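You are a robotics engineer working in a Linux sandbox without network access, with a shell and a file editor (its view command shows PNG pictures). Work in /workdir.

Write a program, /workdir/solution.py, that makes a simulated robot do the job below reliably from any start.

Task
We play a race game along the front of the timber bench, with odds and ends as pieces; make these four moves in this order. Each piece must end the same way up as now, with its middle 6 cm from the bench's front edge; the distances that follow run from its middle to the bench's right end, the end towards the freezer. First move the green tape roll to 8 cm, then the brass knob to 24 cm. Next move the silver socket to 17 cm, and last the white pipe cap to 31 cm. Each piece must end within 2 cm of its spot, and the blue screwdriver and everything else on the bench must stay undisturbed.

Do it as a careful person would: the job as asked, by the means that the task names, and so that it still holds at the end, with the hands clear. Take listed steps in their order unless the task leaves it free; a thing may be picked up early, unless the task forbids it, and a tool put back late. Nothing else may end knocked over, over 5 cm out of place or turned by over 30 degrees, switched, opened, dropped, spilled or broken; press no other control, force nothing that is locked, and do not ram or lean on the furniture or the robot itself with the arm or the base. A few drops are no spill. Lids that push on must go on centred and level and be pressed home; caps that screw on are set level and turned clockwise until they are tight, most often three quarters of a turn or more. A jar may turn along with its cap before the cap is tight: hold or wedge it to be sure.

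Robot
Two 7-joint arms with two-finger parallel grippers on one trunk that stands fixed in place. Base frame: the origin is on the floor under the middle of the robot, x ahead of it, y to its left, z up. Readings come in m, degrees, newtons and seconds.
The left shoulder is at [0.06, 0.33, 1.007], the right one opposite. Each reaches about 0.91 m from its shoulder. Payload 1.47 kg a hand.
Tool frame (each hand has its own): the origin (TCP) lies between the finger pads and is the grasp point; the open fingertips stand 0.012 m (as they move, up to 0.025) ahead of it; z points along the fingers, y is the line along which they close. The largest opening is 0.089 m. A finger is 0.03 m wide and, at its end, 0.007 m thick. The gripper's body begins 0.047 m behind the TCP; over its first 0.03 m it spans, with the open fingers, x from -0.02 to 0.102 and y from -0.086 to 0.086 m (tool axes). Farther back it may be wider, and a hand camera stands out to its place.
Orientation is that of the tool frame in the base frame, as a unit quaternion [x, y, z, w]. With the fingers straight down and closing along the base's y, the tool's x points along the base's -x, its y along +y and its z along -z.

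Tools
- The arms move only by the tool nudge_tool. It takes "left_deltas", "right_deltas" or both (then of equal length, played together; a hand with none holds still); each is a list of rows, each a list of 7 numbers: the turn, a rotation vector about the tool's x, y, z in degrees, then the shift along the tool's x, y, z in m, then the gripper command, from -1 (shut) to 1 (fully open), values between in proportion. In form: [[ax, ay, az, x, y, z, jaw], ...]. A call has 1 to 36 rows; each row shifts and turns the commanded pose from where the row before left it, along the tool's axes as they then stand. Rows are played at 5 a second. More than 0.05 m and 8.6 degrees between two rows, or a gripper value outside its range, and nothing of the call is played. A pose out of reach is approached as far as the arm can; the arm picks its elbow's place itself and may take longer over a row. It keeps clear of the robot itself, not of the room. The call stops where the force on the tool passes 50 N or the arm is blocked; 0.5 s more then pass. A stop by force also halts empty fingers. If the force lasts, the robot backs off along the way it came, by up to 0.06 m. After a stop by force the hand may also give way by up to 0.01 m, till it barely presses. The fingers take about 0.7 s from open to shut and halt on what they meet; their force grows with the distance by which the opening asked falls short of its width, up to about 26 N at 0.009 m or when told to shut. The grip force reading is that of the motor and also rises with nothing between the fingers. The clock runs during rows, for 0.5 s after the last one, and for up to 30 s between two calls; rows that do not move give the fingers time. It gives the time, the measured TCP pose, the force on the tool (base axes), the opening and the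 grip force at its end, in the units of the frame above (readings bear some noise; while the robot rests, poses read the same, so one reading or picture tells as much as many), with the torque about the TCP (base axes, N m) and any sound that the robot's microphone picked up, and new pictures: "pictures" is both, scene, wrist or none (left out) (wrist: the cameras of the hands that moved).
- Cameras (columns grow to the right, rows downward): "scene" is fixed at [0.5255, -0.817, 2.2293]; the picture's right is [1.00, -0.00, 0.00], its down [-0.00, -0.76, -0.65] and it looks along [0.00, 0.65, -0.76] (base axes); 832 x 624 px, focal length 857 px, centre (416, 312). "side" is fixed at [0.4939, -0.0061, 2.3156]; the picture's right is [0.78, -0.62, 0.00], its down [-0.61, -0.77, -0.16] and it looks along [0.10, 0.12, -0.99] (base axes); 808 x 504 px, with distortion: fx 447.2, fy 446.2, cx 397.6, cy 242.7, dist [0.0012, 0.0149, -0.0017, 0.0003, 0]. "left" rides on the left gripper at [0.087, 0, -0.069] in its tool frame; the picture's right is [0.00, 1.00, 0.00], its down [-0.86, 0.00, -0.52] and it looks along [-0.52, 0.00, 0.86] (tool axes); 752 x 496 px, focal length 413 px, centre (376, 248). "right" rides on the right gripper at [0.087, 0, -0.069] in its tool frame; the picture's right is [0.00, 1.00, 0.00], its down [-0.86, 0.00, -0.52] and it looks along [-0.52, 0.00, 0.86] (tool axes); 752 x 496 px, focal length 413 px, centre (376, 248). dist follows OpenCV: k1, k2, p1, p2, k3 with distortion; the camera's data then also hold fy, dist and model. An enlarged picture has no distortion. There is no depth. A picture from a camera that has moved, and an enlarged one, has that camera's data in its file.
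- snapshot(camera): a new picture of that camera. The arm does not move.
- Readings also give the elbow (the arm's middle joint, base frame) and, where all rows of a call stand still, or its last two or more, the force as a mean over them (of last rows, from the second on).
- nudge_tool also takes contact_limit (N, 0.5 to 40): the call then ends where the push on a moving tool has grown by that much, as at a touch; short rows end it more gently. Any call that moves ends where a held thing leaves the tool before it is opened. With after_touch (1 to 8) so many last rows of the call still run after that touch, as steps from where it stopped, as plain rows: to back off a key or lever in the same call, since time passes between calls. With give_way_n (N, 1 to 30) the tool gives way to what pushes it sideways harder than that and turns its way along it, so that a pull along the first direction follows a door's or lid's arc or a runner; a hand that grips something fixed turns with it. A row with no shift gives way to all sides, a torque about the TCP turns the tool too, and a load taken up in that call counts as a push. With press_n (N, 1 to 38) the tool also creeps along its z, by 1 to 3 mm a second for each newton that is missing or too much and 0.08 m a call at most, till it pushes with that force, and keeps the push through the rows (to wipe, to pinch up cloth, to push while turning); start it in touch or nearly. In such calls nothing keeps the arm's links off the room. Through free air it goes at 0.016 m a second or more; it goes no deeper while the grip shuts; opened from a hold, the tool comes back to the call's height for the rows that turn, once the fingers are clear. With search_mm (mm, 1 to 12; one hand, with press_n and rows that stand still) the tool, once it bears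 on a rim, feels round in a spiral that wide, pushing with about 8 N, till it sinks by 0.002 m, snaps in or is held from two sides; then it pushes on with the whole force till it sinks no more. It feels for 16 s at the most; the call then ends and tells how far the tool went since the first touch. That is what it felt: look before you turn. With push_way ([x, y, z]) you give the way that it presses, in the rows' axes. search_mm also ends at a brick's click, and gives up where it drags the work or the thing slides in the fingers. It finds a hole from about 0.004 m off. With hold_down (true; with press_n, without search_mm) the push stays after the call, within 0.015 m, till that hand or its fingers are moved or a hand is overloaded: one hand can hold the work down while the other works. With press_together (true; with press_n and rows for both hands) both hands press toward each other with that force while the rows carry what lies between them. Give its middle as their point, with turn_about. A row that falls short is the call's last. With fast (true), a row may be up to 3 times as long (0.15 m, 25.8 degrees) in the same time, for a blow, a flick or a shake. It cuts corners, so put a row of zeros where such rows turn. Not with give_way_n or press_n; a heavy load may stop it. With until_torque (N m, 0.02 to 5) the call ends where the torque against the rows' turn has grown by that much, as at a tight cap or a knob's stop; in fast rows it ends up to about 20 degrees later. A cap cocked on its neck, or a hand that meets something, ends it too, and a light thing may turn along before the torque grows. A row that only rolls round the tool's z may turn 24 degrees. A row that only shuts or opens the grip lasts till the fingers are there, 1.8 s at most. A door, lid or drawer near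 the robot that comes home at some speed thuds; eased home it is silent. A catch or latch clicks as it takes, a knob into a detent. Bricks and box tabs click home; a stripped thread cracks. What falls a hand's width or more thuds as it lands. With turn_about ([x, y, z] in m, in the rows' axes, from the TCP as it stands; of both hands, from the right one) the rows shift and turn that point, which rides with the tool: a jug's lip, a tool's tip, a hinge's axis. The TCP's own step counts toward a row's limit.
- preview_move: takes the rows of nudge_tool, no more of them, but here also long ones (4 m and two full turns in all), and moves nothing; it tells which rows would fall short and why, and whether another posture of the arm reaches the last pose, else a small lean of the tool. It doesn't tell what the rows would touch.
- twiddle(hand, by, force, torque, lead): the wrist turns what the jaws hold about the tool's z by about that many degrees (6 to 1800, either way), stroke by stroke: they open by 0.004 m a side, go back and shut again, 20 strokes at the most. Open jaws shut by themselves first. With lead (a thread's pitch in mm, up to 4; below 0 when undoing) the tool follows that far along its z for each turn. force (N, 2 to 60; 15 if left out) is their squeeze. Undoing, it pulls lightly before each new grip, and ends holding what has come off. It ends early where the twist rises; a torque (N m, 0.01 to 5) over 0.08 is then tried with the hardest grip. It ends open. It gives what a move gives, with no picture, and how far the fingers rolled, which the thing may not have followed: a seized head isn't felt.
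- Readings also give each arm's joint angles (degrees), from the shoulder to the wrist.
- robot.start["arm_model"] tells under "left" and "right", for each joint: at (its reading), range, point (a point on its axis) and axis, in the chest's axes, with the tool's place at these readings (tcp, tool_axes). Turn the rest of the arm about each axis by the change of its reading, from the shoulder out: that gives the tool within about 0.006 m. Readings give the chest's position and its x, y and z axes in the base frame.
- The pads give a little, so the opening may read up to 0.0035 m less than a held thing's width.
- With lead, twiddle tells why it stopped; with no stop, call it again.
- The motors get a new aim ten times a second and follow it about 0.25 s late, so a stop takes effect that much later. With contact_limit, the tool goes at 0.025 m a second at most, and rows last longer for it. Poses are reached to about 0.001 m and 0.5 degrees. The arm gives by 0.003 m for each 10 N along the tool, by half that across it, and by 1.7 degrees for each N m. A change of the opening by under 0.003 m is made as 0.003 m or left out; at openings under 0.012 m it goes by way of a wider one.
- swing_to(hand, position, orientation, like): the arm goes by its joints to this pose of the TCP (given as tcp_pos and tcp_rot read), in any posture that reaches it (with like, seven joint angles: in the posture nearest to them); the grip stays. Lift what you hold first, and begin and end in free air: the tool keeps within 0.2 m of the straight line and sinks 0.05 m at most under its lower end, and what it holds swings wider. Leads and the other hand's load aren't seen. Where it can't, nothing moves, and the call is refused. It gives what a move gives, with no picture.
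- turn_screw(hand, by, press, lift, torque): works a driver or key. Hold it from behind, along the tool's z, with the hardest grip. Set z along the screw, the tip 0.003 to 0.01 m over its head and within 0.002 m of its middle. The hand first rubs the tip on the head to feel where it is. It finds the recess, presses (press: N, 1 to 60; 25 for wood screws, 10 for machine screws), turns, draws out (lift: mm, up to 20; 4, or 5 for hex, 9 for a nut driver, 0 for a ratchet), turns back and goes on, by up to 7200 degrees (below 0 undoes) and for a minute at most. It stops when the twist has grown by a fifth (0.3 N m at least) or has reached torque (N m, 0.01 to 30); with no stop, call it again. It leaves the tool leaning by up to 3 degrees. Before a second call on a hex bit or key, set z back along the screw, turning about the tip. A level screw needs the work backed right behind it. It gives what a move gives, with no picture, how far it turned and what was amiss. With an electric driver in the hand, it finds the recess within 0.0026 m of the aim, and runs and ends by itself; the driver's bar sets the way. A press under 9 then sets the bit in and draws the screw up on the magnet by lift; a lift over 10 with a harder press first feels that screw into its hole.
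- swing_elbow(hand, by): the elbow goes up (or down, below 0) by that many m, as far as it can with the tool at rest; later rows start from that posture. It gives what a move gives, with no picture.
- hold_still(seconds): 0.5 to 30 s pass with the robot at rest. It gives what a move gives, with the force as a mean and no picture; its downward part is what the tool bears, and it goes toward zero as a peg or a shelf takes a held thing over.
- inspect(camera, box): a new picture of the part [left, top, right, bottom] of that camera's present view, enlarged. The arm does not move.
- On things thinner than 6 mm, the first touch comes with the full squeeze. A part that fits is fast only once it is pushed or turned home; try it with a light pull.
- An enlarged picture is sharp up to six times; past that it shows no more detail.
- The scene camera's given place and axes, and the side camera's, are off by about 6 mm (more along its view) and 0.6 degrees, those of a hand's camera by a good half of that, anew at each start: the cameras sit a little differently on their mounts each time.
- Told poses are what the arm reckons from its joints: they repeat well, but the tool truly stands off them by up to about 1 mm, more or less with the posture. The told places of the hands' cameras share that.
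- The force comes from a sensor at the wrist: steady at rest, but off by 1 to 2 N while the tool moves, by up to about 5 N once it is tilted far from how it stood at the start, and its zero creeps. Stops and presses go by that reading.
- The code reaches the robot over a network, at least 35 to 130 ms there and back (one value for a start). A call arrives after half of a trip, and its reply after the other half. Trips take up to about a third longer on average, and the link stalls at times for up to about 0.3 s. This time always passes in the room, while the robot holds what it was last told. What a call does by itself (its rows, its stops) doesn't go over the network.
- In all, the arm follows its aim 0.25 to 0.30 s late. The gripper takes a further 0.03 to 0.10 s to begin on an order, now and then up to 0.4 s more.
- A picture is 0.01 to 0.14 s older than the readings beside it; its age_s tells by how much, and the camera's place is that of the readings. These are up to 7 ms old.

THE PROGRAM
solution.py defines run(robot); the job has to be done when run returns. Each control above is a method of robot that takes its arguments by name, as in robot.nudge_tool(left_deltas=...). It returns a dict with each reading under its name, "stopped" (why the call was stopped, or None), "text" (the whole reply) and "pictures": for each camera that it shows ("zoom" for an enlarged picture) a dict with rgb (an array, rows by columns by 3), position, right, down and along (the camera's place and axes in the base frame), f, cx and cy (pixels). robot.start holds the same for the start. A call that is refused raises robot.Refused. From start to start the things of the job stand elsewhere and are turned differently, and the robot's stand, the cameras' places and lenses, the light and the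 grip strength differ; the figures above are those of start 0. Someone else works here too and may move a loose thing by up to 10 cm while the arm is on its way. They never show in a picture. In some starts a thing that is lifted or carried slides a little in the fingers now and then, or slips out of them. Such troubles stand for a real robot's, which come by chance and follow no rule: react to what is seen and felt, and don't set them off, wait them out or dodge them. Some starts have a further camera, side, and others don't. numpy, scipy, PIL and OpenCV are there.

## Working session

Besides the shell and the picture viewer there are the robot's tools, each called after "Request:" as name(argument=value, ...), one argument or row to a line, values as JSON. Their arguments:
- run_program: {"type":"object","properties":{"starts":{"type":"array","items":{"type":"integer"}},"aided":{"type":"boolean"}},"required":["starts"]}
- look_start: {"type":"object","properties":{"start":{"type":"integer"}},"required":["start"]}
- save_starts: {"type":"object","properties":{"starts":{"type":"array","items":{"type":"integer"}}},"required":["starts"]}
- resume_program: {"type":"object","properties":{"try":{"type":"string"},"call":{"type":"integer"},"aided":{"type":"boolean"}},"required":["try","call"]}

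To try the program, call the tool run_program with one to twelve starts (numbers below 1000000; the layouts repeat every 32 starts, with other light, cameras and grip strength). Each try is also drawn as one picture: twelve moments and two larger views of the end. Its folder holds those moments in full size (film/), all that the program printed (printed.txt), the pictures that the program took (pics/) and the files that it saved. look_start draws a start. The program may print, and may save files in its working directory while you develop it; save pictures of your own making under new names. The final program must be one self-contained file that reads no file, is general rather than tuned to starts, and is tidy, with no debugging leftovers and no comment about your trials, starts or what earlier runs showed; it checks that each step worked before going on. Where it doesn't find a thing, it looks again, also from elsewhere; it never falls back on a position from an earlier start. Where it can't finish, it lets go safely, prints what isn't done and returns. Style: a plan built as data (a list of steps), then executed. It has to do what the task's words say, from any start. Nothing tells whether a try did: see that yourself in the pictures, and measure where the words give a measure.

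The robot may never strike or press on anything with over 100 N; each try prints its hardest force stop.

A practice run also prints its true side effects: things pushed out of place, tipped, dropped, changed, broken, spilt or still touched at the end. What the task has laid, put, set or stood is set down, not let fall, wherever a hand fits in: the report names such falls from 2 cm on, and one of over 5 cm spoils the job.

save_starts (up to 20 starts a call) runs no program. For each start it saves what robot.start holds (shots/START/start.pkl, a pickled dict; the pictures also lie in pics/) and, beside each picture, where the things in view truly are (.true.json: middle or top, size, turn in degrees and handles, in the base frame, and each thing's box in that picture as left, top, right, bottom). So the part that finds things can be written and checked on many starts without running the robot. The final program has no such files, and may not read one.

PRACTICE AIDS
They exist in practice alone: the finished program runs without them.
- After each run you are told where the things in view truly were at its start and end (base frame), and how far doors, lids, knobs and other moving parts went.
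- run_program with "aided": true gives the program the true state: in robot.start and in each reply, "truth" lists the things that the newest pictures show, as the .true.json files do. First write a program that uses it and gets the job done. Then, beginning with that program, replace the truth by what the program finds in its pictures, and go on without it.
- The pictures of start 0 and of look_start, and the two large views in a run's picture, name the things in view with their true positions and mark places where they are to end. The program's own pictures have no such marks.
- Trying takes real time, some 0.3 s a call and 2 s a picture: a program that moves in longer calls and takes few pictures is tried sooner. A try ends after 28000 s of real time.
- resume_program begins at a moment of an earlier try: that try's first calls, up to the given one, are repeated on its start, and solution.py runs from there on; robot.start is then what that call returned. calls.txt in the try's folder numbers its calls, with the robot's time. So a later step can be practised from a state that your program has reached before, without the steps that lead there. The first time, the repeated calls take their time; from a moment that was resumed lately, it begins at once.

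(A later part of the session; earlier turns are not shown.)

```bash
cd /workdir && ls -la . src dev runs && cat src/a_model.py src/b_see.py
```

```text
.:
total 56
drwxr-xr-x  9 agent agent  4096 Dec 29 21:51 .
drwxr-xr-x 22 root  root   4096 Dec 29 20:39 ..
drwxr-xr-x  2 agent agent  4096 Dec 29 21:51 dev
drwxr-xr-x  2 agent agent  4096 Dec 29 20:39 pics
drwxr-xr-x 16 agent agent  4096 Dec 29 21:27 runs
drwxr-xr-x 42 agent agent  4096 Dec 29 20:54 shots
-rw-r--r--  1 agent agent 16425 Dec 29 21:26 solution.py
drwxr-xr-x  2 agent agent  4096 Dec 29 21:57 src
drwxr-xr-x  3 agent agent  4096 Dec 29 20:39 start0
drwxr-xr-x  2 agent agent  4096 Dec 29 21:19 viz

dev:
total 84
drwxr-xr-x 2 agent agent  4096 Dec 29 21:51 .
drwxr-xr-x 9 agent agent  4096 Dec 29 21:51 ..
-rw-r--r-- 1 agent agent 10829 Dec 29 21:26 aided_tail.py
-rw-r--r-- 1 agent agent  2542 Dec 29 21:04 coarse.pkl
-rw-r--r-- 1 agent agent  3293 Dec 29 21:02 coarse.py
-rw-r--r-- 1 agent agent  2413 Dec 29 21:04 coarse2.py
-rw-r--r-- 1 agent agent  1004 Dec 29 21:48 data.py
-rw-r--r-- 1 agent agent  2742 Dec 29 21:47 fing.py
-rw-r--r-- 1 agent agent  1636 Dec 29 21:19 knobtest.py
-rw-r--r-- 1 agent agent   898 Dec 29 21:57 lib.py
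-rw-r--r-- 1 agent agent   331 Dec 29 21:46 logs.py
-rw-r--r-- 1 agent agent   643 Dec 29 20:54 mont.py
-rw-r--r-- 1 agent agent  5596 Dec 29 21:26 plan.py
-rw-r--r-- 1 agent agent   755 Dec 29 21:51 t_bench.py
-rw-r--r-- 1 agent agent  2412 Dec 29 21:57 t_piece.py
-rw-r--r-- 1 agent agent  1470 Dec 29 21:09 t_plan.py
-rw-r--r-- 1 agent agent  1677 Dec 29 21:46 truth.py
-rw-r--r-- 1 agent agent  1453 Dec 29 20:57 util.py

runs:
total 64
drwxr-xr-x 16 agent agent 4096 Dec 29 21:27 .
drwxr-xr-x  9 agent agent 4096 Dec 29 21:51 ..
drwxr-xr-x  3 agent agent 4096 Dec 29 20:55 003_start7
drwxr-xr-x  4 agent agent 4096 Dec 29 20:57 004_start4
drwxr-xr-x  4 agent agent 4096 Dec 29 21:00 005_start0
drwxr-xr-x  4 agent agent 4096 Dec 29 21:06 006_start4
drwxr-xr-x  4 agent agent 4096 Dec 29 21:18 007_start0
drwxr-xr-x  4 agent agent 4096 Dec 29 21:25 008_start0
drwxr-xr-x  4 agent agent 4096 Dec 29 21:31 009_start1
drwxr-xr-x  4 agent agent 4096 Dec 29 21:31 009_start19
drwxr-xr-x  4 agent agent 4096 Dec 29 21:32 009_start2
drwxr-xr-x  4 agent agent 4096 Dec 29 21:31 009_start3
drwxr-xr-x  4 agent agent 4096 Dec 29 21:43 009_start31
drwxr-xr-x  4 agent agent 4096 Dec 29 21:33 009_start4
drwxr-xr-x  4 agent agent 4096 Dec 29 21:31 009_start5
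drwxr-xr-x  4 agent agent 4096 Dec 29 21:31 009_start7

src:
total 60
drwxr-xr-x 2 agent agent  4096 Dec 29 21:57 .
drwxr-xr-x 9 agent agent  4096 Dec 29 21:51 ..
-rw-r--r-- 1 agent agent  4740 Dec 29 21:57 a_model.py
-rw-r--r-- 1 agent agent 12857 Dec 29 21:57 b_see.py
-rw-r--r-- 1 agent agent  8919 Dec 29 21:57 c_plan.py
-rw-r--r-- 1 agent agent 14683 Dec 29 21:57 d_act.py
"""Moves four pieces along the front of the timber bench to their spots.

Places are in the bench's frame: u into the bench from its front edge, v to the left from its
right end, h up from its top. A hand's pose is (u, v, h, lean, yaw): the fingers lean into the
bench by `lean` degrees from straight down, and are turned by `yaw` degrees about the vertical.
"""
import itertools
from dataclasses import dataclass, replace

import cv2
import numpy as np
from scipy import ndimage
from scipy.optimize import minimize
from scipy.spatial.transform import Rotation

# ------------------------------------------------------------------ the furniture and the things

BENCH_HEIGHT = 1.07
# Boxes are ((u from, to), (v from, to), (h from, to)).
SLAB = ((0.0, 0.56), (0.0, 1.6), (-0.103, 0.0))
SHELF = ((0.0, 0.56), (0.0, 1.6), (-0.69, -0.595))
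CHEST = ((0.138, 0.45), (0.122, 0.778), (0.0, 0.45))
CHEST_FOOT = 0.154
HANDLES = [((0.119, 0.14), (0.145, 0.755), (h - 0.007, h + 0.007))
           for h in (0.103, 0.193, 0.273, 0.333, 0.391)]
# What lies to the left of the chest is no part of the game and is kept clear of as a whole.
CLUTTER = [((0.02, 0.04), (0.79, 1.0), (0.0, 0.02)), ((0.08, 0.2), (0.83, 1.0), (0.0, 0.11))]


def patch(colour, weight, radius, height, start=0, end=180):
    """An arc round a piece's axis that shows a colour, in mm and degrees from the camera's side."""
    return [(colour, weight, radius / 1000, height / 1000, start, end)]


def rim(colour, weight, radius, height, start, end):
    """An arc of a piece's outline: the colour lies just within it and not just beyond it."""
    return (patch(colour, weight, radius - 1.2, height, start, end)
            + patch(colour, -weight, radius + 1.2, height, start, end))


@dataclass(frozen=True)
class Piece:
    radius: float
    height: float
    grip_top: float  # the fingers find straight sides up to this height
    looks: list


PIECES = {
    "green tape roll": Piece(0.040, 0.019, 0.019, (
        rim("green", 2, 39.7, 0, 0, 90) + rim("green", 2, 39.7, 19, 90, 180)
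        + patch("green", 1, 32, 19))),
    "brass knob": Piece(0.016, 0.027, 0.009, (
        rim("brass", 2, 15.8, 2.3, 0, 90) + rim("brass", 1, 15.8, 8.5, 90, 120)
        + rim("brass", 1, 10, 27, 90, 180) + patch("brass", 1, 11, 12, 0, 90))),
    "silver socket": Piece(0.017, 0.030, 0.028, (
        patch("groove", 4, 17, 7.2, 0, 75) + patch("groove", -2, 17, 11, 0, 70)
        + patch("groove", -1, 17, 3.5, 0, 70) + patch("grey", 2, 6, 30)
        + patch("grey", 1, 14, 30) + patch("grey", -1, 17, 26.5, 0, 80)
        + patch("grey", -1, 20, 0, 0, 80))),
    "white pipe cap": Piece(0.016, 0.022, 0.022, (
        rim("white", 2, 15.7, 1.3, 0, 90) + rim("white", 1, 15.7, 12, 85, 95)
        + rim("white", 2, 15.7, 22, 90, 180) + patch("white", 2, 15.7, 12, 0, 70)
        + patch("groove", -2, 15.7, 8, 0, 70))),
}
SCREWDRIVER = "blue screwdriver"
SCREWDRIVER_AXIS_HEIGHT = 0.015
# Pairs of lines beside its axis: colour, weight, then from, to and aside in mm from the handle's middle.
SCREWDRIVER_LOOKS = [("blue", 2, -42, 10, 11), ("blue", -2, -42, 10, 16.5), ("blue", 1, 25, 48, 8),
                     ("blue", -1, 28, 48, 14.5), ("blue", 1, -49, -46, 2), ("blue", -1, -58, -55, 2),
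                     ("blue", -1, 57, 62, 7), ("grey", 3, 62, 148, 0.7), ("grey", -1.5, 66, 148, 6)]


class Frame:
    """The bench's frame: its corner lies at (u, v) of the base frame turned by yaw."""

    def __init__(self, yaw, u, v):
        self.numbers = np.array([yaw, u, v])
        self.axes = Rotation.from_euler("z", yaw).as_matrix()
        self.origin = self.axes @ [u, v, BENCH_HEIGHT]

    def to_base(self, points):
        return np.asarray(points) @ self.axes.T + self.origin

    def from_base(self, points):
        return (np.asarray(points) - self.origin) @ self.axes


# ------------------------------------------------------------------ the hand

FULL_GAP = 0.089
PAD_WIDTH = 0.030


def tip_length(gap):
    """How far the fingertips stand ahead of the TCP; they swing on links as they shut."""
    return np.sqrt(0.055 ** 2 - (gap / 2 - 0.009) ** 2) - 0.030


def finger_boxes(gap):
    """The pads, their backs and their links, in the tool frame."""
    side, tip = gap / 2, tip_length(gap)
    one = [((-0.015, 0.015), (side, side + 0.0075), (tip - 0.041, tip)),
           ((-0.010, 0.010), (side + 0.007, side + 0.014), (tip - 0.045, tip - 0.014)),
           ((-0.013, 0.013), (side, side + 0.028), (tip - 0.060, tip - 0.046)),
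           ((-0.010, 0.010), (side + 0.020, 0.066 + 0.45 * side), (-0.10, tip - 0.062))]
    return one + [(x, (-y[1], -y[0]), z) for x, y, z in one]


def corners(box):
    return np.array(list(itertools.product(*box)), float)


# ------------------------------------------------------------------ seeing

def ramp(values, low, high):
    return np.clip((values - low) / (high - low), 0, 1)


def grid(*axes):
    return np.stack(np.meshgrid(*axes, indexing="ij"), -1).reshape(-1, len(axes))


def best_fit(score, start, step, reach, rounds=3):
    """The best point and its score: a grid of `reach` steps round `start`, then finer grids."""
    best, step = np.array(start, float), np.array(step, float)
    for _ in range(rounds + 1):
        tried = best + grid(*[np.arange(-n, n + 1) for n in reach]) * step
        scores = np.concatenate([score(part) for part in np.array_split(tried, len(tried) // 3000 + 1)])
        best, step, reach = tried[scores.argmax()], step / 2.5, np.minimum(reach, 2)
    return best, scores.max()


class Camera:
    """A pinhole camera; its axes are the picture's right, its down and its view."""

    def __init__(self, picture, position, axes):
        self.picture, self.position, self.axes = picture, position, axes

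    @classmethod
    def as_told(cls, picture):
        axes = np.array([picture["right"], picture["down"], picture["along"]])
        return cls(picture, np.array(picture["position"]), axes)

    def within(self, origin, axes):
        """The same camera, given in a frame that has this origin and these axes."""
        return Camera(self.picture, (self.position - origin) @ axes, self.axes @ axes)

    def pixels(self, points):
        seen = (points - self.position) @ self.axes.T
        centre = [self.picture["cx"] - 0.5, self.picture["cy"] - 0.5]
        return seen[..., :2] / np.maximum(seen[..., 2:], 1e-3) * self.picture["f"] + centre

    def paint(self, canvas, points, value, scale=1):
        outline = (np.clip(self.pixels(points), -8000, 8000) + 0.5) * scale - 0.5
        cv2.fillConvexPoly(canvas, cv2.convexHull((outline * 8).astype(np.int32)), value, shift=3)


def read(image, pixels):
    """An image's values at these pixels; NaN outside it."""
    flat = pixels.reshape(-1, pixels.shape[-2], 2).astype(np.float32)
    values = cv2.remap(image, flat, None, cv2.INTER_LINEAR, borderValue=(np.nan,) * 4)
    return values.reshape(pixels.shape[:-1] + image.shape[2:])


def tones(picture, blur=1.0):
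    """Log colours, so that exposure and colour cast drop out of every difference."""
    return cv2.GaussianBlur(np.log(picture["rgb"].astype(np.float32) + 10), (0, 0), blur)


def tool_pose(readings, hand):
    return (np.array(readings[hand + "_tcp_pos"]),
            Rotation.from_quat(readings[hand + "_tcp_rot"]).as_matrix())


# Straight stretches of an open finger's outline, in mm of the tool frame, and which way is out.
FINGER_OUTLINE = [((15, 52.5, 10), (15, 52.5, -3), (0, 1, 0)),
                  ((15, 53.5, -8), (15, 53.5, -20), (0, 1, 0)),
                  ((15, 48, 11.4), (15, 51, 11.4), (0, 0, 1)),
                  ((12, 45, 11.6), (-11, 45, 11.6), (0, 0, 1)),
                  ((-14.6, 45, 7), (-14.6, 45, -22), (-1, 0, 0))]


def fit_mount(told, pictures):
    """Where a hand's camera truly sits on the tool, from the open fingers' outline in its pictures."""
    starts, ends, outs = np.array(FINGER_OUTLINE).transpose(1, 0, 2) / 1000
    points = np.linspace(starts, ends, 10, axis=1)
    points, outs = np.vstack([points, points * [1, -1, 1]]), np.vstack([outs, outs * [1, -1, 1]])
    line = told.pixels(points)
    normals = (line[:, -1] - line[:, 0])[:, ::-1] * [1, -1]
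    facing = ((told.pixels(points[:, 0] + outs) - line[:, 0]) * normals).sum(1)
    normals = (normals * (np.sign(facing) / np.linalg.norm(normals, axis=1))[:, None]).repeat(10, 0)
    points = points.reshape(-1, 3)
    shift = np.zeros(3)
    for blur, step, reach in ((2.5, 0.001, (8, 8, 15)), (1.0, 0.0004, (3, 3, 4))):
        light = np.max([tones(picture, blur).mean(2) for picture in pictures], 0)

        def contrast(shifts):
            line = told.pixels(points - (shifts @ told.axes)[:, None])
            across = read(light, line + 1.5 * blur * normals) - read(light, line - 1.5 * blur * normals)
            return np.nan_to_num(np.tanh(across / 0.6)).mean(1)

        shift, _ = best_fit(contrast, shift, [step] * 3, reach, rounds=2)
    return Camera(told.picture, told.position + shift @ told.axes, told.axes)


def guess_bench(pictures):
    """The bench's frame to a few cm: where its shape best covers the wood, dark and light parts."""
    boxes = [(1, SHELF), (1, SLAB), (2, CHEST)] + [(3, handle) for handle in HANDLES]
    points = np.array([corners(box) for _, box in boxes])
    # Rows: background, timber, chest, handle. Columns: the picture shows wood, dark, light.
    agreement = np.array([[0, 0, 0], [1, -0.5, -1.5], [-2, 1, -0.7], [-2, -1, 2]])
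    shown = []
    for picture in pictures:
        red, green, blue = cv2.resize(tones(picture, 2), None, fx=0.25, fy=0.25).transpose(2, 0, 1)
        warm, light = red - blue, (red + green + blue) / 3
        warm, light = warm - np.percentile(warm, 20), light - np.percentile(light, 90)
        wood = (warm > 0.35) & (np.abs(red - 2 * green + blue) < 0.6) & (light > -1.4)
        shown.append((Camera.as_told(picture), np.where(wood, 0, np.where(light < -0.85, 1, 2))))

    def cover(numbers):
        placed, total = Frame(*numbers).to_base(points), 0
        for camera, kinds in shown:
            canvas = np.zeros(kinds.shape, np.uint8)
            for (label, _), box in zip(boxes, placed):
                camera.paint(canvas, box, label, 0.25)
            total += agreement[canvas, kinds].sum()
        return total

    rough = grid(np.radians(np.arange(-90, 91, 15)), np.arange(0.35, 0.81, 0.075), np.arange(-0.9, 0.11, 0.2))
    fits = []
    for numbers in sorted(rough, key=cover, reverse=True)[:4]:
        for size in (1, 0.3):
            simplex = np.vstack([numbers, numbers + size * np.diag([0.1, 0.04, 0.08])])
            numbers = minimize(lambda x: -cover(x), numbers, method="Nelder-Mead",
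                               options={"initial_simplex": simplex, "xatol": 2e-3, "fatol": 20}).x
        fits.append(numbers)
    return Frame(*max(fits, key=cover))


class View:
    """A picture from a hand's camera, with the camera's true place and the fingers masked out."""

    def __init__(self, picture, readings, hand, mount):
        origin, axes = tool_pose(readings, hand)
        self.camera = Camera(picture, origin + axes @ mount.position, mount.axes @ axes.T)
        self.tones = tones(picture)
        fingers = np.zeros(self.tones.shape[:2], np.uint8)
        for box in finger_boxes(readings[hand + "_finger_gap"]):
            mount.paint(fingers, corners(box), 1)
        self.tones[cv2.dilate(fingers, np.ones((9, 9), np.uint8)) > 0] = np.nan

    def edges(self):
        """How plainly each pixel lies on an edge, with the doubled angle of the way across it."""
        down, right = np.gradient(self.tones, axis=(0, 1))
        field = np.dstack([(right ** 2 - down ** 2).sum(2), 2 * (right * down).sum(2)])
        strength = np.linalg.norm(field, axis=2, keepdims=True)
        return field / (strength + 0.05 ** 2)

    def colours(self, camera):
        """How plainly each pixel shows each colour, judged against the bench's top."""
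        red, green, blue = self.tones.transpose(2, 0, 1)
        shades = np.dstack([red - green, green - blue, (red + green + blue) / 3])
        top = read(shades, camera.pixels(grid(np.arange(0.01, 0.13, 0.005), np.arange(0.01, 0.8, 0.005), [0])))
        reddish, yellowish, light = (shades - np.nanmedian(top, 0)).transpose(2, 0, 1)
        filled = np.nan_to_num(light)
        thin_dark = cv2.morphologyEx(filled, cv2.MORPH_BLACKHAT, np.ones((17, 17), np.uint8)) + 0 * light
        blueness = ramp(-yellowish, 0.55, 0.75)
        grey = ramp(-yellowish, 0.1, 0.25) * (1 - blueness)
        return {"green": ramp(-reddish, 0.25, 0.65), "blue": blueness, "grey": grey,
                "brass": ramp(yellowish, 0.1, 0.35) * (1 - ramp(-reddish, 0.15, 0.3)),
                "white": grey * ramp(light, -0.5, -0.1), "groove": ramp(thin_dark, 0.2, 0.7)}


# Straight edges of the furniture that run along the bench, and those that fix its right end.
EDGES_ALONG = [((0.003, 0.02, 0), (0.003, 0.8, 0)), ((0, 0.02, -0.003), (0, 0.8, -0.003)),
               ((0, 0.02, -0.017), (0, 0.8, -0.017)), ((0, 0.1, -0.103), (0, 0.8, -0.103)),
               ((CHEST_FOOT, 0.13, 0), (CHEST_FOOT, 0.77, 0))]
EDGES_ACROSS = [((0.01, 0.003, 0), (0.3, 0.003, 0)), ((0, 0, -0.005), (0, 0, -0.1)),
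                ((CHEST_FOOT, 0.122, 0.003), (CHEST_FOOT, 0.122, 0.09)),
                ((CHEST_FOOT, 0.778, 0.003), (CHEST_FOOT, 0.778, 0.09))]


def fit_bench(frame, views):
    """The bench's frame from its edges, and how plainly both its front and its end showed (0 to 1)."""
    fields = [(view.camera.within(frame.origin, frame.axes), view.edges()) for view in views]
    pivot = np.array([0, np.mean([camera.position[1] for camera, _ in fields]), 0])

    def moved(points, changes):
        turns = Rotation.from_euler("z", changes[:, :1]).as_matrix()
        return (points - pivot) @ turns.transpose(0, 2, 1) + pivot + (changes[:, None, [1, 2, 0]] * [1, 1, 0])

    def match(edges, changes):
        total, count = 0, 0
        for (start, end), (camera, field) in itertools.product(edges, fields):
            line = camera.pixels(moved(np.linspace(start, end, 60), changes))
            way = np.gradient(line, axis=1)
            angle = 2 * np.arctan2(way[..., 1], way[..., 0])
            found = read(field, line)
            agreement = -found[..., 0] * np.cos(angle) - found[..., 1] * np.sin(angle)
            total, count = total + np.nansum(agreement, 1), count + np.isfinite(agreement).sum(1)
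        return total / (count + 30)

    change, _ = best_fit(lambda c: match(EDGES_ALONG, c), np.zeros(3), (0.005, 0.0012, 0), (10, 35, 0), rounds=1)
    change, end = best_fit(lambda c: match(EDGES_ACROSS, c), change, (0, 0, 0.001), (0, 0, 150))
    change, front = best_fit(lambda c: match(EDGES_ALONG, c), change, (0.002, 0.0006, 0), (3, 3, 0))
    yaw = frame.numbers[0] + change[0]
    corner = frame.to_base(moved(np.zeros((1, 3)), change[None])[0, 0])
    return Frame(yaw, *(corner @ Rotation.from_euler("z", yaw).as_matrix())[:2]), min(front, end)


def weigh(colours, terms):
    """How well terms (colour, weight, pixels) match: 1 at best, and less if much is out of view."""
    total, most, shown = 0, 0, []
    for colour, weight, pixels in terms:
        values = read(colours[colour], pixels)
        count = np.isfinite(values).sum(-1)
        total = total + weight * np.nansum(values, -1) / np.maximum(count, 1)
        most += max(weight, 0)
        shown.append(count / pixels.shape[-2])
    return total / most * ramp(np.mean(shown, 0), 0.4, 0.8)


def find_piece(piece, camera, colours):
    """The place (u, v) before the chest that looks most like the piece, and how well it matches."""
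    def match(places):
        toward = np.arctan2(*(camera.position[:2] - places).T[::-1])[:, None]
        terms = []
        for colour, weight, radius, height, start, end in piece.looks:
            half = np.radians(start + (end - start) * (np.arange(7) + 0.5) / 7)
            angles = toward + np.r_[-half, half]
            points = np.stack([places[:, :1] + radius * np.cos(angles),
                               places[:, 1:] + radius * np.sin(angles), np.full(angles.shape, height)], -1)
            terms.append((colour, weight, camera.pixels(points)))
        return weigh(colours, terms) * (places[:, 1] > 0) * (places[:, 1] < CLUTTER[1][1][0])

    start, _ = best_fit(match, (0.066, camera.position[1]), (0.002, 0.002), (33, 140), rounds=0)
    return best_fit(match, start, (0.001, 0.001), (3, 3), rounds=2)


def find_screwdriver(camera, colours):
    """The handle's middle (u, v) with the angle that the shaft points to, and how well they match."""
    def match(poses):
        middle = np.c_[poses[:, :2], np.full(len(poses), SCREWDRIVER_AXIS_HEIGHT)]
        way = np.c_[np.cos(poses[:, 2]), np.sin(poses[:, 2]), np.zeros(len(poses))]
        across = np.cross(way, middle - camera.position)
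        across /= np.linalg.norm(across, axis=1, keepdims=True)
        terms = []
        for colour, weight, start, end, aside in SCREWDRIVER_LOOKS:
            offsets = grid(np.linspace(start, end, 6), (-aside, aside)) / 1000
            terms.append((colour, weight, camera.pixels(middle[:, None] + offsets @ np.stack([way, across], 1))))
        return weigh(colours, terms)

    strip = grid(np.arange(-0.01, 0.14, 0.003), np.arange(0, 0.85, 0.003), [SCREWDRIVER_AXIS_HEIGHT])
    blue = strip[read(colours["blue"], camera.pixels(strip)) > 0.5]
    if len(blue) < 200:
        return None, 0.0
    return best_fit(match, (*np.median(blue[:, :2], 0), 0), (0.003, 0.003, np.radians(2)), (4, 4, 90))
```

```bash
cd /workdir && cat src/c_plan.py
```

```text
# ------------------------------------------------------------------ planning

SHOULDERS = {"left": (0.06, 0.33, 1.007), "right": (0.06, -0.33, 1.007)}
LEANS = np.arange(15, 51, 5)
YAWS = np.array([-60, -50, -40, -30, -22, -15, -10, -5, 0, 5, 10, 15, 22, 30, 40, 50, 60])
PAD_FLOAT = 0.002  # the pads' lowest corner stays this far over the bench
HOVER = 0.045  # drawn back by this height, the fingers clear everything in the game
LIFTS = np.array([0.012, 0.023, 0.034, 0.045])


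def tool_axes(poses):
    lean, yaw = np.radians(poses[..., 3]), np.radians(poses[..., 4])
    cl, sl, cy, sy = np.cos(lean), np.sin(lean), np.cos(yaw), np.sin(yaw)
    rows = [(-cl * cy, -sy, sl * cy), (-cl * sy, cy, sl * sy), (-sl, 0 * sl, -cl)]
    return np.stack([np.stack(row, -1) for row in rows], -2)


def raised(poses, height):
    return poses + np.array([0, 0, height, 0, 0])


def drawn_back(poses, height):
    """The poses pulled back along the fingers till they are this much higher."""
    fingers = tool_axes(poses)[..., 2]
    return np.concatenate([poses[..., :3] + fingers * height / fingers[..., 2:], poses[..., 3:]], -1)


def hand_points(gap):
    """Points all over the fingers, the gripper's body and its camera, in the tool frame."""
    def skin(box, step):
        points = grid(*[np.linspace(low, high, int(np.ceil((high - low) / step)) + 1) for low, high in box])
        return points[box_distance(points, box) > -1e-6]

    body = [((-0.024, 0.028), (-0.05, 0.05), (-0.10, -0.048)),
            ((-0.038, 0.038), (-0.045, 0.045), (-0.20, -0.11)),
            ((-0.058, -0.03), (-0.025, 0.025), (-0.124, -0.082))]
    camera = [(x, y, z) for y in (-0.016, 0, 0.016)
              for x, z in ((0.098, -0.066), (0.112, -0.088), (0.074, -0.078), (0.086, -0.072), (0.05, -0.108))]
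    steps = (0.008, 0.011, 0.015, 0.025) * 2
    return np.vstack([*map(skin, finger_boxes(gap), steps), *[skin(box, 0.022) for box in body], camera])


def box_distance(points, box):
    low, high = np.array(box).T
    beyond = np.maximum(low - points, points - high)
    return np.linalg.norm(np.maximum(beyond, 0), axis=-1) + np.minimum(beyond.max(-1), 0)


@dataclass(frozen=True)
class Lump:
    """Something that lies on the bench: all within `radius` of a line, up to `height`."""
    start: np.ndarray
    end: np.ndarray
    radius: float
    height: float

    def distance(self, points, margin=0.0):
        line, offset = self.end - self.start, points[..., :2] - self.start
        share = np.clip(offset @ line / max(line @ line, 1e-9), 0, 1)
        side = np.linalg.norm(offset - share[..., None] * line, axis=-1) - self.radius - margin
        top = points[..., 2] - self.height
        return np.hypot(np.maximum(side, 0), np.maximum(top, 0)) + np.minimum(np.maximum(side, top), 0)


def lumps_of(name, place):
    if name in PIECES:
        return [Lump(place, place, PIECES[name].radius, PIECES[name].height)]
    middle, way = place[:2], np.array([np.cos(place[2]), np.sin(place[2])])
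    return [Lump(middle - 0.038 * way, middle + 0.04 * way, 0.016, 0.03),
            Lump(middle + 0.05 * way, middle + 0.149 * way, 0.003, 0.019)]


def clearance(poses, gap, lumps):
    """The least distance from the hand in each pose to the furniture and the lumps."""
    shape = hand_points(gap)
    points = (shape @ np.swapaxes(tool_axes(poses), -1, -2) + poses[..., None, :3]).astype(np.float32)
    distances = [box_distance(points, box).min(-1) for box in (CHEST, *HANDLES[:2], *CLUTTER)]
    distances.append(box_distance(points[..., shape[:, 2] < -0.045, :], SLAB).min(-1))
    return np.min(distances + [lump.distance(points).min(-1) for lump in lumps], 0)


def strain(hand, frame, poses):
    """A cost that grows as the arm nears its full stretch or the end of its last joint."""
    shoulder = np.einsum("...i,...ij->...j", frame.from_base(SHOULDERS[hand]) - poses[..., :3], tool_axes(poses))
    x, y, z = np.moveaxis(shoulder, -1, 0)
    stretch = np.hypot(np.hypot(x, y) - 0.076, z + 0.247)
    twist = np.degrees(np.arctan2(y if hand == "left" else -y, x))
    cost = (np.maximum(stretch - 0.59, 0) / 0.02) ** 2 + (np.maximum(14 - twist, 0) / 10) ** 2
    return np.where((stretch > 0.643) | (twist < -25), np.inf, cost)


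def open_gap(piece):
    return min(2 * piece.radius + 0.012, FULL_GAP)


def holding_pose(piece, u, v, lean, yaw, setback):
    """The pose that holds a piece standing at (u, v), with the pads' lowest corner `setback` before it."""
    u, v = u - setback * np.cos(np.radians(yaw)), v - setback * np.sin(np.radians(yaw))
    poses = np.stack(np.broadcast_arrays(u, v, PAD_FLOAT, lean, yaw), -1)
    poses[..., :3] -= tool_axes(poses) @ [PAD_WIDTH / 2, 0, tip_length(2 * piece.radius)]
    return poses


@dataclass(frozen=True)
class Grip:
    """One way to take a piece at `start` and to set it down at `end`."""
    cost: float
    hand: str
    piece: Piece
    start: np.ndarray
    end: np.ndarray
    setback: float
    pick: np.ndarray
    drop: np.ndarray


def best_grip(piece, start, end, lumps, effort):
    """The grip with the most room and the least effort(hand, poses); its cost is inf if none fits."""
    leans = np.radians(LEANS)
    # Close to the chest the fingers have to stay short, and so meet the piece higher up.
    setbacks = np.maximum(start[0] + PAD_WIDTH * np.cos(leans) - (CHEST[0][0] - 0.005), 0.004)
    contact_low = PAD_FLOAT + setbacks * np.tan(leans)
    lean_cost = ((LEANS - 25) / 15) ** 2 + (np.maximum(contact_low + 0.003 - piece.grip_top, 0) / 0.001) ** 2
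    poses, costs = [], []
    for place in (start, end):
        held = holding_pose(piece, *place, LEANS[:, None], YAWS, setbacks[:, None])
        way = np.stack([drawn_back(held, height) for height in (0, 0.012, 0.026, HOVER)])
        room = clearance(way, open_gap(piece), lumps).min(0)
        tight = np.where(room < 0.0015, np.inf, (np.maximum(0.012 - room, 0) / 0.004) ** 2)
        poses.append(held)
        costs.append({hand: tight + (YAWS / 60) ** 2 + effort(hand, way).max(0) for hand in SHOULDERS})
    grips = []
    for hand, lean in itertools.product(SHOULDERS, range(len(LEANS))):
        pick, drop = costs[0][hand][lean], costs[1][hand][lean]
        grips.append(Grip(pick.min() + drop.min() + lean_cost[lean], hand, piece, start, end, setbacks[lean],
                          poses[0][lean, pick.argmin()], poses[1][lean, drop.argmin()]))
    return min(grips, key=lambda grip: grip.cost)


def carry_path(grip, lumps):
    """Poses that carry the piece low over the bench: round other things, and over them only at need."""
    piece, count = grip.piece, int(abs(grip.end[1] - grip.start[1]) / 0.01) + 2
    depths = np.arange(0.02, 0.121, 0.005)
    v, u, lift = np.meshgrid(np.linspace(grip.start[1], grip.end[1], count), depths, LIFTS, indexing="ij")
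    yaws = np.linspace(grip.pick[4], grip.drop[4], count)[:, None, None]
    poses = holding_pose(piece, u, v, grip.pick[3], yaws, grip.setback)
    poses[..., 2] += lift
    room = np.stack([clearance(row, 2 * piece.radius, lumps) for row in poses])
    room = np.minimum(room, CHEST[0][0] - piece.radius - u)
    above = np.zeros(u.shape, bool)
    for lump in lumps:
        room = np.minimum(room, lump.distance(np.stack([u, v, lift], -1), piece.radius))
        above |= lump.distance(np.stack([u, v, 0 * lift], -1), piece.radius) < 0.002
    cost = 0.6 * lift + 0.01 * (np.maximum(0.014 - room, 0) / 0.004) ** 3 + 0.25 * above
    cost += 20 * np.maximum(0.06 - u, 0) ** 2  # what slips near the edge may fall off it

    steps = np.linalg.norm(grid((-0.01, 0, 0.01), (-0.005, 0, 0.005), (-0.011, 0, 0.011)), axis=1).reshape(3, 3, 3)
    cell, last = (0, np.abs(depths - grip.start[0]).argmin(), 0), (count - 1, np.abs(depths - grip.end[0]).argmin(), 0)
    to_go = np.full(u.shape, 1e6)
    to_go[last] = 0
    for _ in range(2 * count + 60):
        to_go = np.minimum(to_go, cost + ndimage.grey_erosion(to_go, structure=-steps, mode="constant", cval=1e6))
    to_go, steps[1, 1, 1] = np.pad(to_go, 1, constant_values=1e6), 1e6
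    path = [raised(grip.pick, LIFTS[0])]
    while cell != last:
        around = to_go[tuple(slice(index, index + 3) for index in cell)] + steps
        cell = tuple(np.add(cell, np.unravel_index(around.argmin(), around.shape)) - 1)
        path.append(poses[cell])
    path[-1] = raised(grip.drop, LIFTS[0])
    return path


def viewpoint(v, stand_off, effort):
    """The hand and pose that best look down on the front strip at v."""
    lean, yaw = grid((10, 15, 20, 25, 30), YAWS[np.abs(YAWS) <= 40]).T
    turn = np.radians(yaw)
    poses = np.c_[0.06 - stand_off * np.cos(turn), v - stand_off * np.sin(turn), np.full(len(yaw), 0.15), lean, yaw]
    costs = {hand: effort(hand, poses) + (yaw / 25) ** 2 + ((lean - 10) / 10) ** 2 for hand in SHOULDERS}
    hand = min(costs, key=lambda hand: costs[hand].min())
    return hand, poses[costs[hand].argmin()]
```

```bash
cd /workdir && cat src/d_act.py
```

```text
# ------------------------------------------------------------------ acting

class Stuck(Exception):
    """A step can't be done."""


class Arm:
    """One arm with its gripper and its camera."""

    def __init__(self, robot, hand):
        self.robot, self.hand, self.readings = robot, hand, robot.start
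        self.gap, self.holding = FULL_GAP, None
        self.open_pictures = [robot.start["pictures"][hand]]
        self.told_mount = Camera.as_told(self.open_pictures[0]).within(*tool_pose(robot.start, hand))
        self.mount = fit_mount(self.told_mount, self.open_pictures)

    def pose(self, frame):
        position, axes = tool_pose(self.readings, self.hand)
        axes = frame.axes.T @ axes
        angles = np.arctan2(-axes[2, 0], -axes[2, 2]), np.arctan2(-axes[0, 1], axes[1, 1])
        return np.r_[frame.from_base(position), np.degrees(angles)]

    def miss(self, frame, pose):
        """How far the hand is from a pose, in m; a degree counts as a millimetre."""
        return np.linalg.norm((self.pose(frame) - pose) * [1, 1, 1, 0.001, 0.001])

    def play(self, rows, **options):
        """Plays rows of turn and shift with the present opening; tells whether they ran to their end."""
        jaw = float(np.clip(2 * self.gap / FULL_GAP - 1, -1, 1))
        rows = [[*map(float, row), jaw] for row in rows]
        for first in range(0, len(rows), 36):
            self.readings = self.robot.nudge_tool(**{self.hand + "_deltas": rows[first:first + 36]}, **options)
            if self.readings["stopped"]:
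                return False
        return True

    def go(self, frame, path, step, **options):
        """Moves straight from pose to pose, by `step` m a row at most, and comes to rest."""
        position, axes = tool_pose(self.readings, self.hand)
        rows = []
        for pose in path:
            shift = frame.to_base(pose[:3]) - position
            turn = Rotation.from_matrix(axes.T @ frame.axes @ tool_axes(pose)).as_rotvec(degrees=True)
            count = int(max(np.linalg.norm(shift) / step, np.linalg.norm(turn) / 7)) + 1
            for _ in range(count):
                rows.append([*turn / count, *shift @ axes / count])
                axes = axes @ Rotation.from_rotvec(turn / count, degrees=True).as_matrix()
            position = position + shift
        return self.play(rows + [np.zeros(6)], **options)

    def travel(self, frame, pose):
        """Goes to a pose in free air; all but short ways lead high along the bench's edge."""
        path = [pose]
        if self.miss(frame, pose) > 0.02:
            path = [np.r_[min(u, 0.03), v, max(h, 0.1), lean, yaw]
                    for u, v, h, lean, yaw in (self.pose(frame), pose)] + path
        return self.go(frame, path, 0.035)

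    def set_gap(self, gap):
        self.gap = gap
        self.play([np.zeros(6)])

    def grips(self, piece):
        return abs(self.readings[self.hand + "_finger_gap"] - 2 * piece.radius) < 0.0045

    def let_go(self, frame):
        """Opens round what the hand holds and draws back from it."""
        self.set_gap(open_gap(self.holding))
        self.holding = None
        self.go(frame, [drawn_back(self.pose(frame), HOVER)], 0.01)

    def picture(self):
        picture = self.robot.snapshot(camera=self.hand)["pictures"][self.hand]
        if self.gap == FULL_GAP and len(self.open_pictures) < 4:
            self.open_pictures.append(picture)
            self.mount = fit_mount(self.told_mount, self.open_pictures)
        return View(picture, self.readings, self.hand, self.mount)


@dataclass(frozen=True)
class Sighting:
    place: np.ndarray
    doubt: float  # about how far off the place may be


class Job:
    """The steps of the plan, and what has been seen so far."""

    GOOD_MATCH = 0.62
    CLOSE_ENOUGH = 0.008
    ATTEMPTS = 14

    def __init__(self, robot):
        self.arms = {hand: Arm(robot, hand) for hand in SHOULDERS}
        self.frame = guess_bench([robot.start["pictures"][name] for name in ("scene", "left", "right")])
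        self.seen, self.placed = {}, {}
        self.awkward = []  # (hand, pose) where an arm fell short or was stopped

    # --- getting about

    def effort(self, hand, poses):
        cost = strain(hand, self.frame, poses)
        for awkward_hand, pose in self.awkward:
            if awkward_hand == hand:
                cost = cost + 8 * np.exp(-(((poses - pose) / [0.05, 0.05, 0.08, 6, 12]) ** 2).sum(-1))
        return cost

    def park(self, arm):
        side = 1 if arm.hand == "left" else -1
        heading = 40 * side - np.degrees(self.frame.numbers[0])
        pose = np.r_[self.frame.from_base([0.30, 0.36 * side, 1.25]), 10, heading]
        if arm.miss(self.frame, pose) > 0.03:
            arm.travel(self.frame, pose)

    def bring(self, hand, pose, gap):
        """Takes a hand to a pose, with the other one out of its way; tells whether it got there."""
        arm = self.arms[hand]
        self.park(self.arms["left" if hand == "right" else "right"])
        arm.gap = gap
        if arm.travel(self.frame, pose) and arm.miss(self.frame, pose) < 0.006:
            return True
        self.awkward.append((hand, pose))
        return False

    # --- looking

    def view_of(self, v, stand_off=0.06, favourite=None):
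        hand, pose = viewpoint(v, stand_off, lambda hand, poses: self.effort(hand, poses) - 8 * (hand == favourite))
        self.bring(hand, pose, FULL_GAP)
        return self.arms[hand].picture()

    def take_in(self, view):
        """Notes the things that a view shows, where it shows them better than before or elsewhere."""
        camera = view.camera.within(self.frame.origin, self.frame.axes)
        colours = view.colours(camera)
        finds = {name: find_piece(piece, camera, colours) for name, piece in PIECES.items()}
        finds[SCREWDRIVER] = find_screwdriver(camera, colours)
        for name, (place, match) in finds.items():
            if match < self.GOOD_MATCH:
                continue
            sight = camera.position - [*place[:2], 0.015]
            doubt, known = 0.004 * (sight @ sight) / sight[2] / match, self.seen.get(name)
            if (known is None or doubt < 1.3 * known.doubt
                    or np.linalg.norm((place - known.place)[:2]) > 3 * (doubt + known.doubt)):
                self.seen[name] = Sighting(place, doubt)

    def search(self, names, near=0.4):
        """Looks from one place after another, the nearest first, till all these things are found."""
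        lookouts = sorted([near, 0.08, 0.2, 0.32, 0.44, 0.56, 0.68, 0.76], key=lambda v: abs(v - near))
        for stand_off, v in itertools.product((0.05, 0.11), lookouts):
            if all(name in self.seen for name in names):
                return
            self.take_in(self.view_of(v, stand_off))
        missing = [name for name in names if name not in self.seen]
        if missing:
            raise Stuck("can't find the " + " or the ".join(missing) + " standing on the bench")

    def look_for(self, name, view):
        """Finds a piece afresh: in this view, or else by searching."""
        last = self.seen.pop(name)
        self.take_in(view)
        self.search([name], last.place[1])
        return self.seen[name].place

    def lumps(self, *without):
        return [lump for name, sighting in self.seen.items() if name not in without
                for lump in lumps_of(name, sighting.place)]

    # --- handling

    def grip_for(self, name, end, start=None, without=None):
        start = self.seen[name].place if start is None else start
        lumps = self.lumps(name, without)
        grip = best_grip(PIECES[name], start, end, lumps, self.effort)
        room = min(lump.distance(np.r_[end, 0], PIECES[name].radius) for lump in lumps)
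        return grip if room > 0.003 else replace(grip, cost=np.inf)

    def free_places(self, name, near):
        """A few roomy places for a piece, the nearest to v = near first."""
        places = grid((0.05, 0.09), np.arange(0.06, 0.75, 0.03), [0])
        room = np.min([lump.distance(places, PIECES[name].radius) for lump in self.lumps(name)], 0)
        return sorted(places[room > 0.02, :2], key=lambda place: abs(place[1] - near))[:8]

    def next_trip(self, name, spot):
        """The piece and grip that bring a move on: straight there, by a stop-over, or making room first."""
        here, direct = self.seen[name].place, self.grip_for(name, spot)
        trips = [(direct.cost, name, direct)]
        if direct.cost > 25:
            for stop in self.free_places(name, (here[1] + spot[1]) / 2):
                first = self.grip_for(name, stop)
                trips.append((10 + first.cost + self.grip_for(name, spot, start=stop).cost, name, first))
        if min(trip[0] for trip in trips) == np.inf:
            for other in PIECES.keys() - self.placed.keys() - {name}:
                if self.grip_for(name, spot, without=other).cost < np.inf:
                    grips = [self.grip_for(other, place) for place in self.free_places(other, self.seen[other].place[1])
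                             if min(np.linalg.norm(place - here), np.linalg.norm(place - spot)) > 0.09]
                    trips += [(grip.cost, other, grip) for grip in grips]
        cost, name, grip = min(trips, key=lambda trip: trip[0])
        if cost == np.inf:
            raise Stuck("the hand has no room to take it or to set it down")
        return name, grip

    def take(self, grip):
        """From over a piece, goes down round it and shuts; tells whether the fingers have it."""
        arm, piece = self.arms[grip.hand], grip.piece
        arm.holding = piece
        if not arm.go(self.frame, [drawn_back(grip.pick, HOVER - 0.01), grip.pick], 0.005, contact_limit=5):
            arm.go(self.frame, [drawn_back(arm.pose(self.frame), 0.001)], 0.005)
        if arm.miss(self.frame, grip.pick) < 0.007:
            arm.set_gap(2 * piece.radius - 0.012)
            if arm.grips(piece):
                return True
        self.awkward.append((grip.hand, grip.pick))
        return False

    def carry(self, name, grip):
        """Carries the held piece to the grip's end and stands it there, unless it slips out on the way."""
        arm, path = self.arms[grip.hand], carry_path(grip, self.lumps(name))
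        lift_off = raised(drawn_back(arm.pose(self.frame), 0.003), LIFTS[0] - 0.003)
        if arm.go(self.frame, [lift_off], 0.006) and arm.grips(grip.piece):
            arm.go(self.frame, path[1:], 0.015)
        if arm.grips(grip.piece):
            self.lower(arm, grip.drop[2])
        self.seen[name] = Sighting(arm.pose(self.frame)[:2], np.inf)

    def lower(self, arm, height):
        pose = arm.pose(self.frame)
        arm.go(self.frame, [raised(pose, height - 0.0005 - pose[2])], 0.003, contact_limit=7)

    def attempt(self, name, spot):
        """Goes over the next piece to move, and moves it if it still lies where it was seen."""
        name, grip = self.next_trip(name, spot)
        arm = self.arms[grip.hand]
        if not self.bring(grip.hand, drawn_back(grip.pick, HOVER), open_gap(grip.piece)):
            return
        if np.linalg.norm(self.look_for(name, arm.picture()) - grip.start) > 0.008:
            return
        grip = self.grip_for(name, grip.end)
        if grip.cost == np.inf or grip.hand != arm.hand or arm.miss(self.frame, drawn_back(grip.pick, HOVER)) > 0.02:
            return
        if self.take(grip):
            self.carry(name, grip)
        arm.let_go(self.frame)
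        self.look_for(name, arm.picture())

    # --- the steps

    def survey(self):
        """Fixes the bench's front edge and right end, and finds the things of the game."""
        for v, stand_off in ((0.2, 0.12), (0.08, 0.14), (0.33, 0.16)):
            frame, plainness = fit_bench(self.frame, [self.view_of(v, stand_off)])
            if plainness > 0.3:
                break
        else:
            raise Stuck("can't make out the bench's edges")
        self.frame = frame
        views = [self.view_of(v) for v in (0.16, 0.4, 0.64)]
        self.frame, _ = fit_bench(self.frame, views)
        for view in views:
            self.take_in(view)
        self.search([*PIECES, SCREWDRIVER])

    def move(self, name, spot):
        """Brings a piece to its spot, and sees it stand there."""
        spot = np.array(spot)
        hand = self.next_trip(name, spot)[1].hand
        self.take_in(self.view_of((self.seen[name].place[1] + spot[1]) / 2, favourite=hand))
        for _ in range(self.ATTEMPTS):
            self.attempt(name, spot)
            if np.linalg.norm(self.seen[name].place - spot) < self.CLOSE_ENOUGH:
                self.placed[name] = spot
                return
        raise Stuck("it won't stay on its spot")

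    def check(self):
        """Looks at all the pieces once more, and puts back any that has left its spot."""
        for _ in range(3):
            for name in self.placed:
                del self.seen[name]
            self.search(self.placed, np.mean([spot[1] for spot in self.placed.values()]))
            strays = [(name, spot) for name, spot in self.placed.items()
                      if np.linalg.norm(self.seen[name].place - spot) > 1.6 * self.CLOSE_ENOUGH]
            if not strays:
                return
            for name, spot in strays:
                self.move(name, spot)
        raise Stuck("the pieces keep leaving their spots")

    def clear_hands(self):
        for arm in self.arms.values():
            if arm.holding:
                self.lower(arm, holding_pose(arm.holding, 0, 0, *arm.pose(self.frame)[3:], 0)[2])
                arm.let_go(self.frame)
        for arm in sorted(self.arms.values(), key=lambda arm: -arm.pose(self.frame)[0]):
            self.park(arm)


FROM_FRONT_EDGE = 0.06
PLAN = [
    ("find the bench and the pieces", Job.survey, ()),
    ("move the green tape roll to 8 cm", Job.move, ("green tape roll", (FROM_FRONT_EDGE, 0.08))),
    ("move the brass knob to 24 cm", Job.move, ("brass knob", (FROM_FRONT_EDGE, 0.24))),
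    ("move the silver socket to 17 cm", Job.move, ("silver socket", (FROM_FRONT_EDGE, 0.17))),
    ("move the white pipe cap to 31 cm", Job.move, ("white pipe cap", (FROM_FRONT_EDGE, 0.31))),
    ("check that every piece stands on its spot", Job.check, ()),
]


def run(robot):
    job = Job(robot)
    for number, (words, step, arguments) in enumerate(PLAN):
        try:
            step(job, *arguments)
        except (Stuck, robot.Refused) as reason:
            print(f"Could not {words}: {reason}")
            print("Not done: " + "; ".join(words for words, _, _ in PLAN[number:]))
            break
        print("Done:", words)
    job.clear_hands()
```

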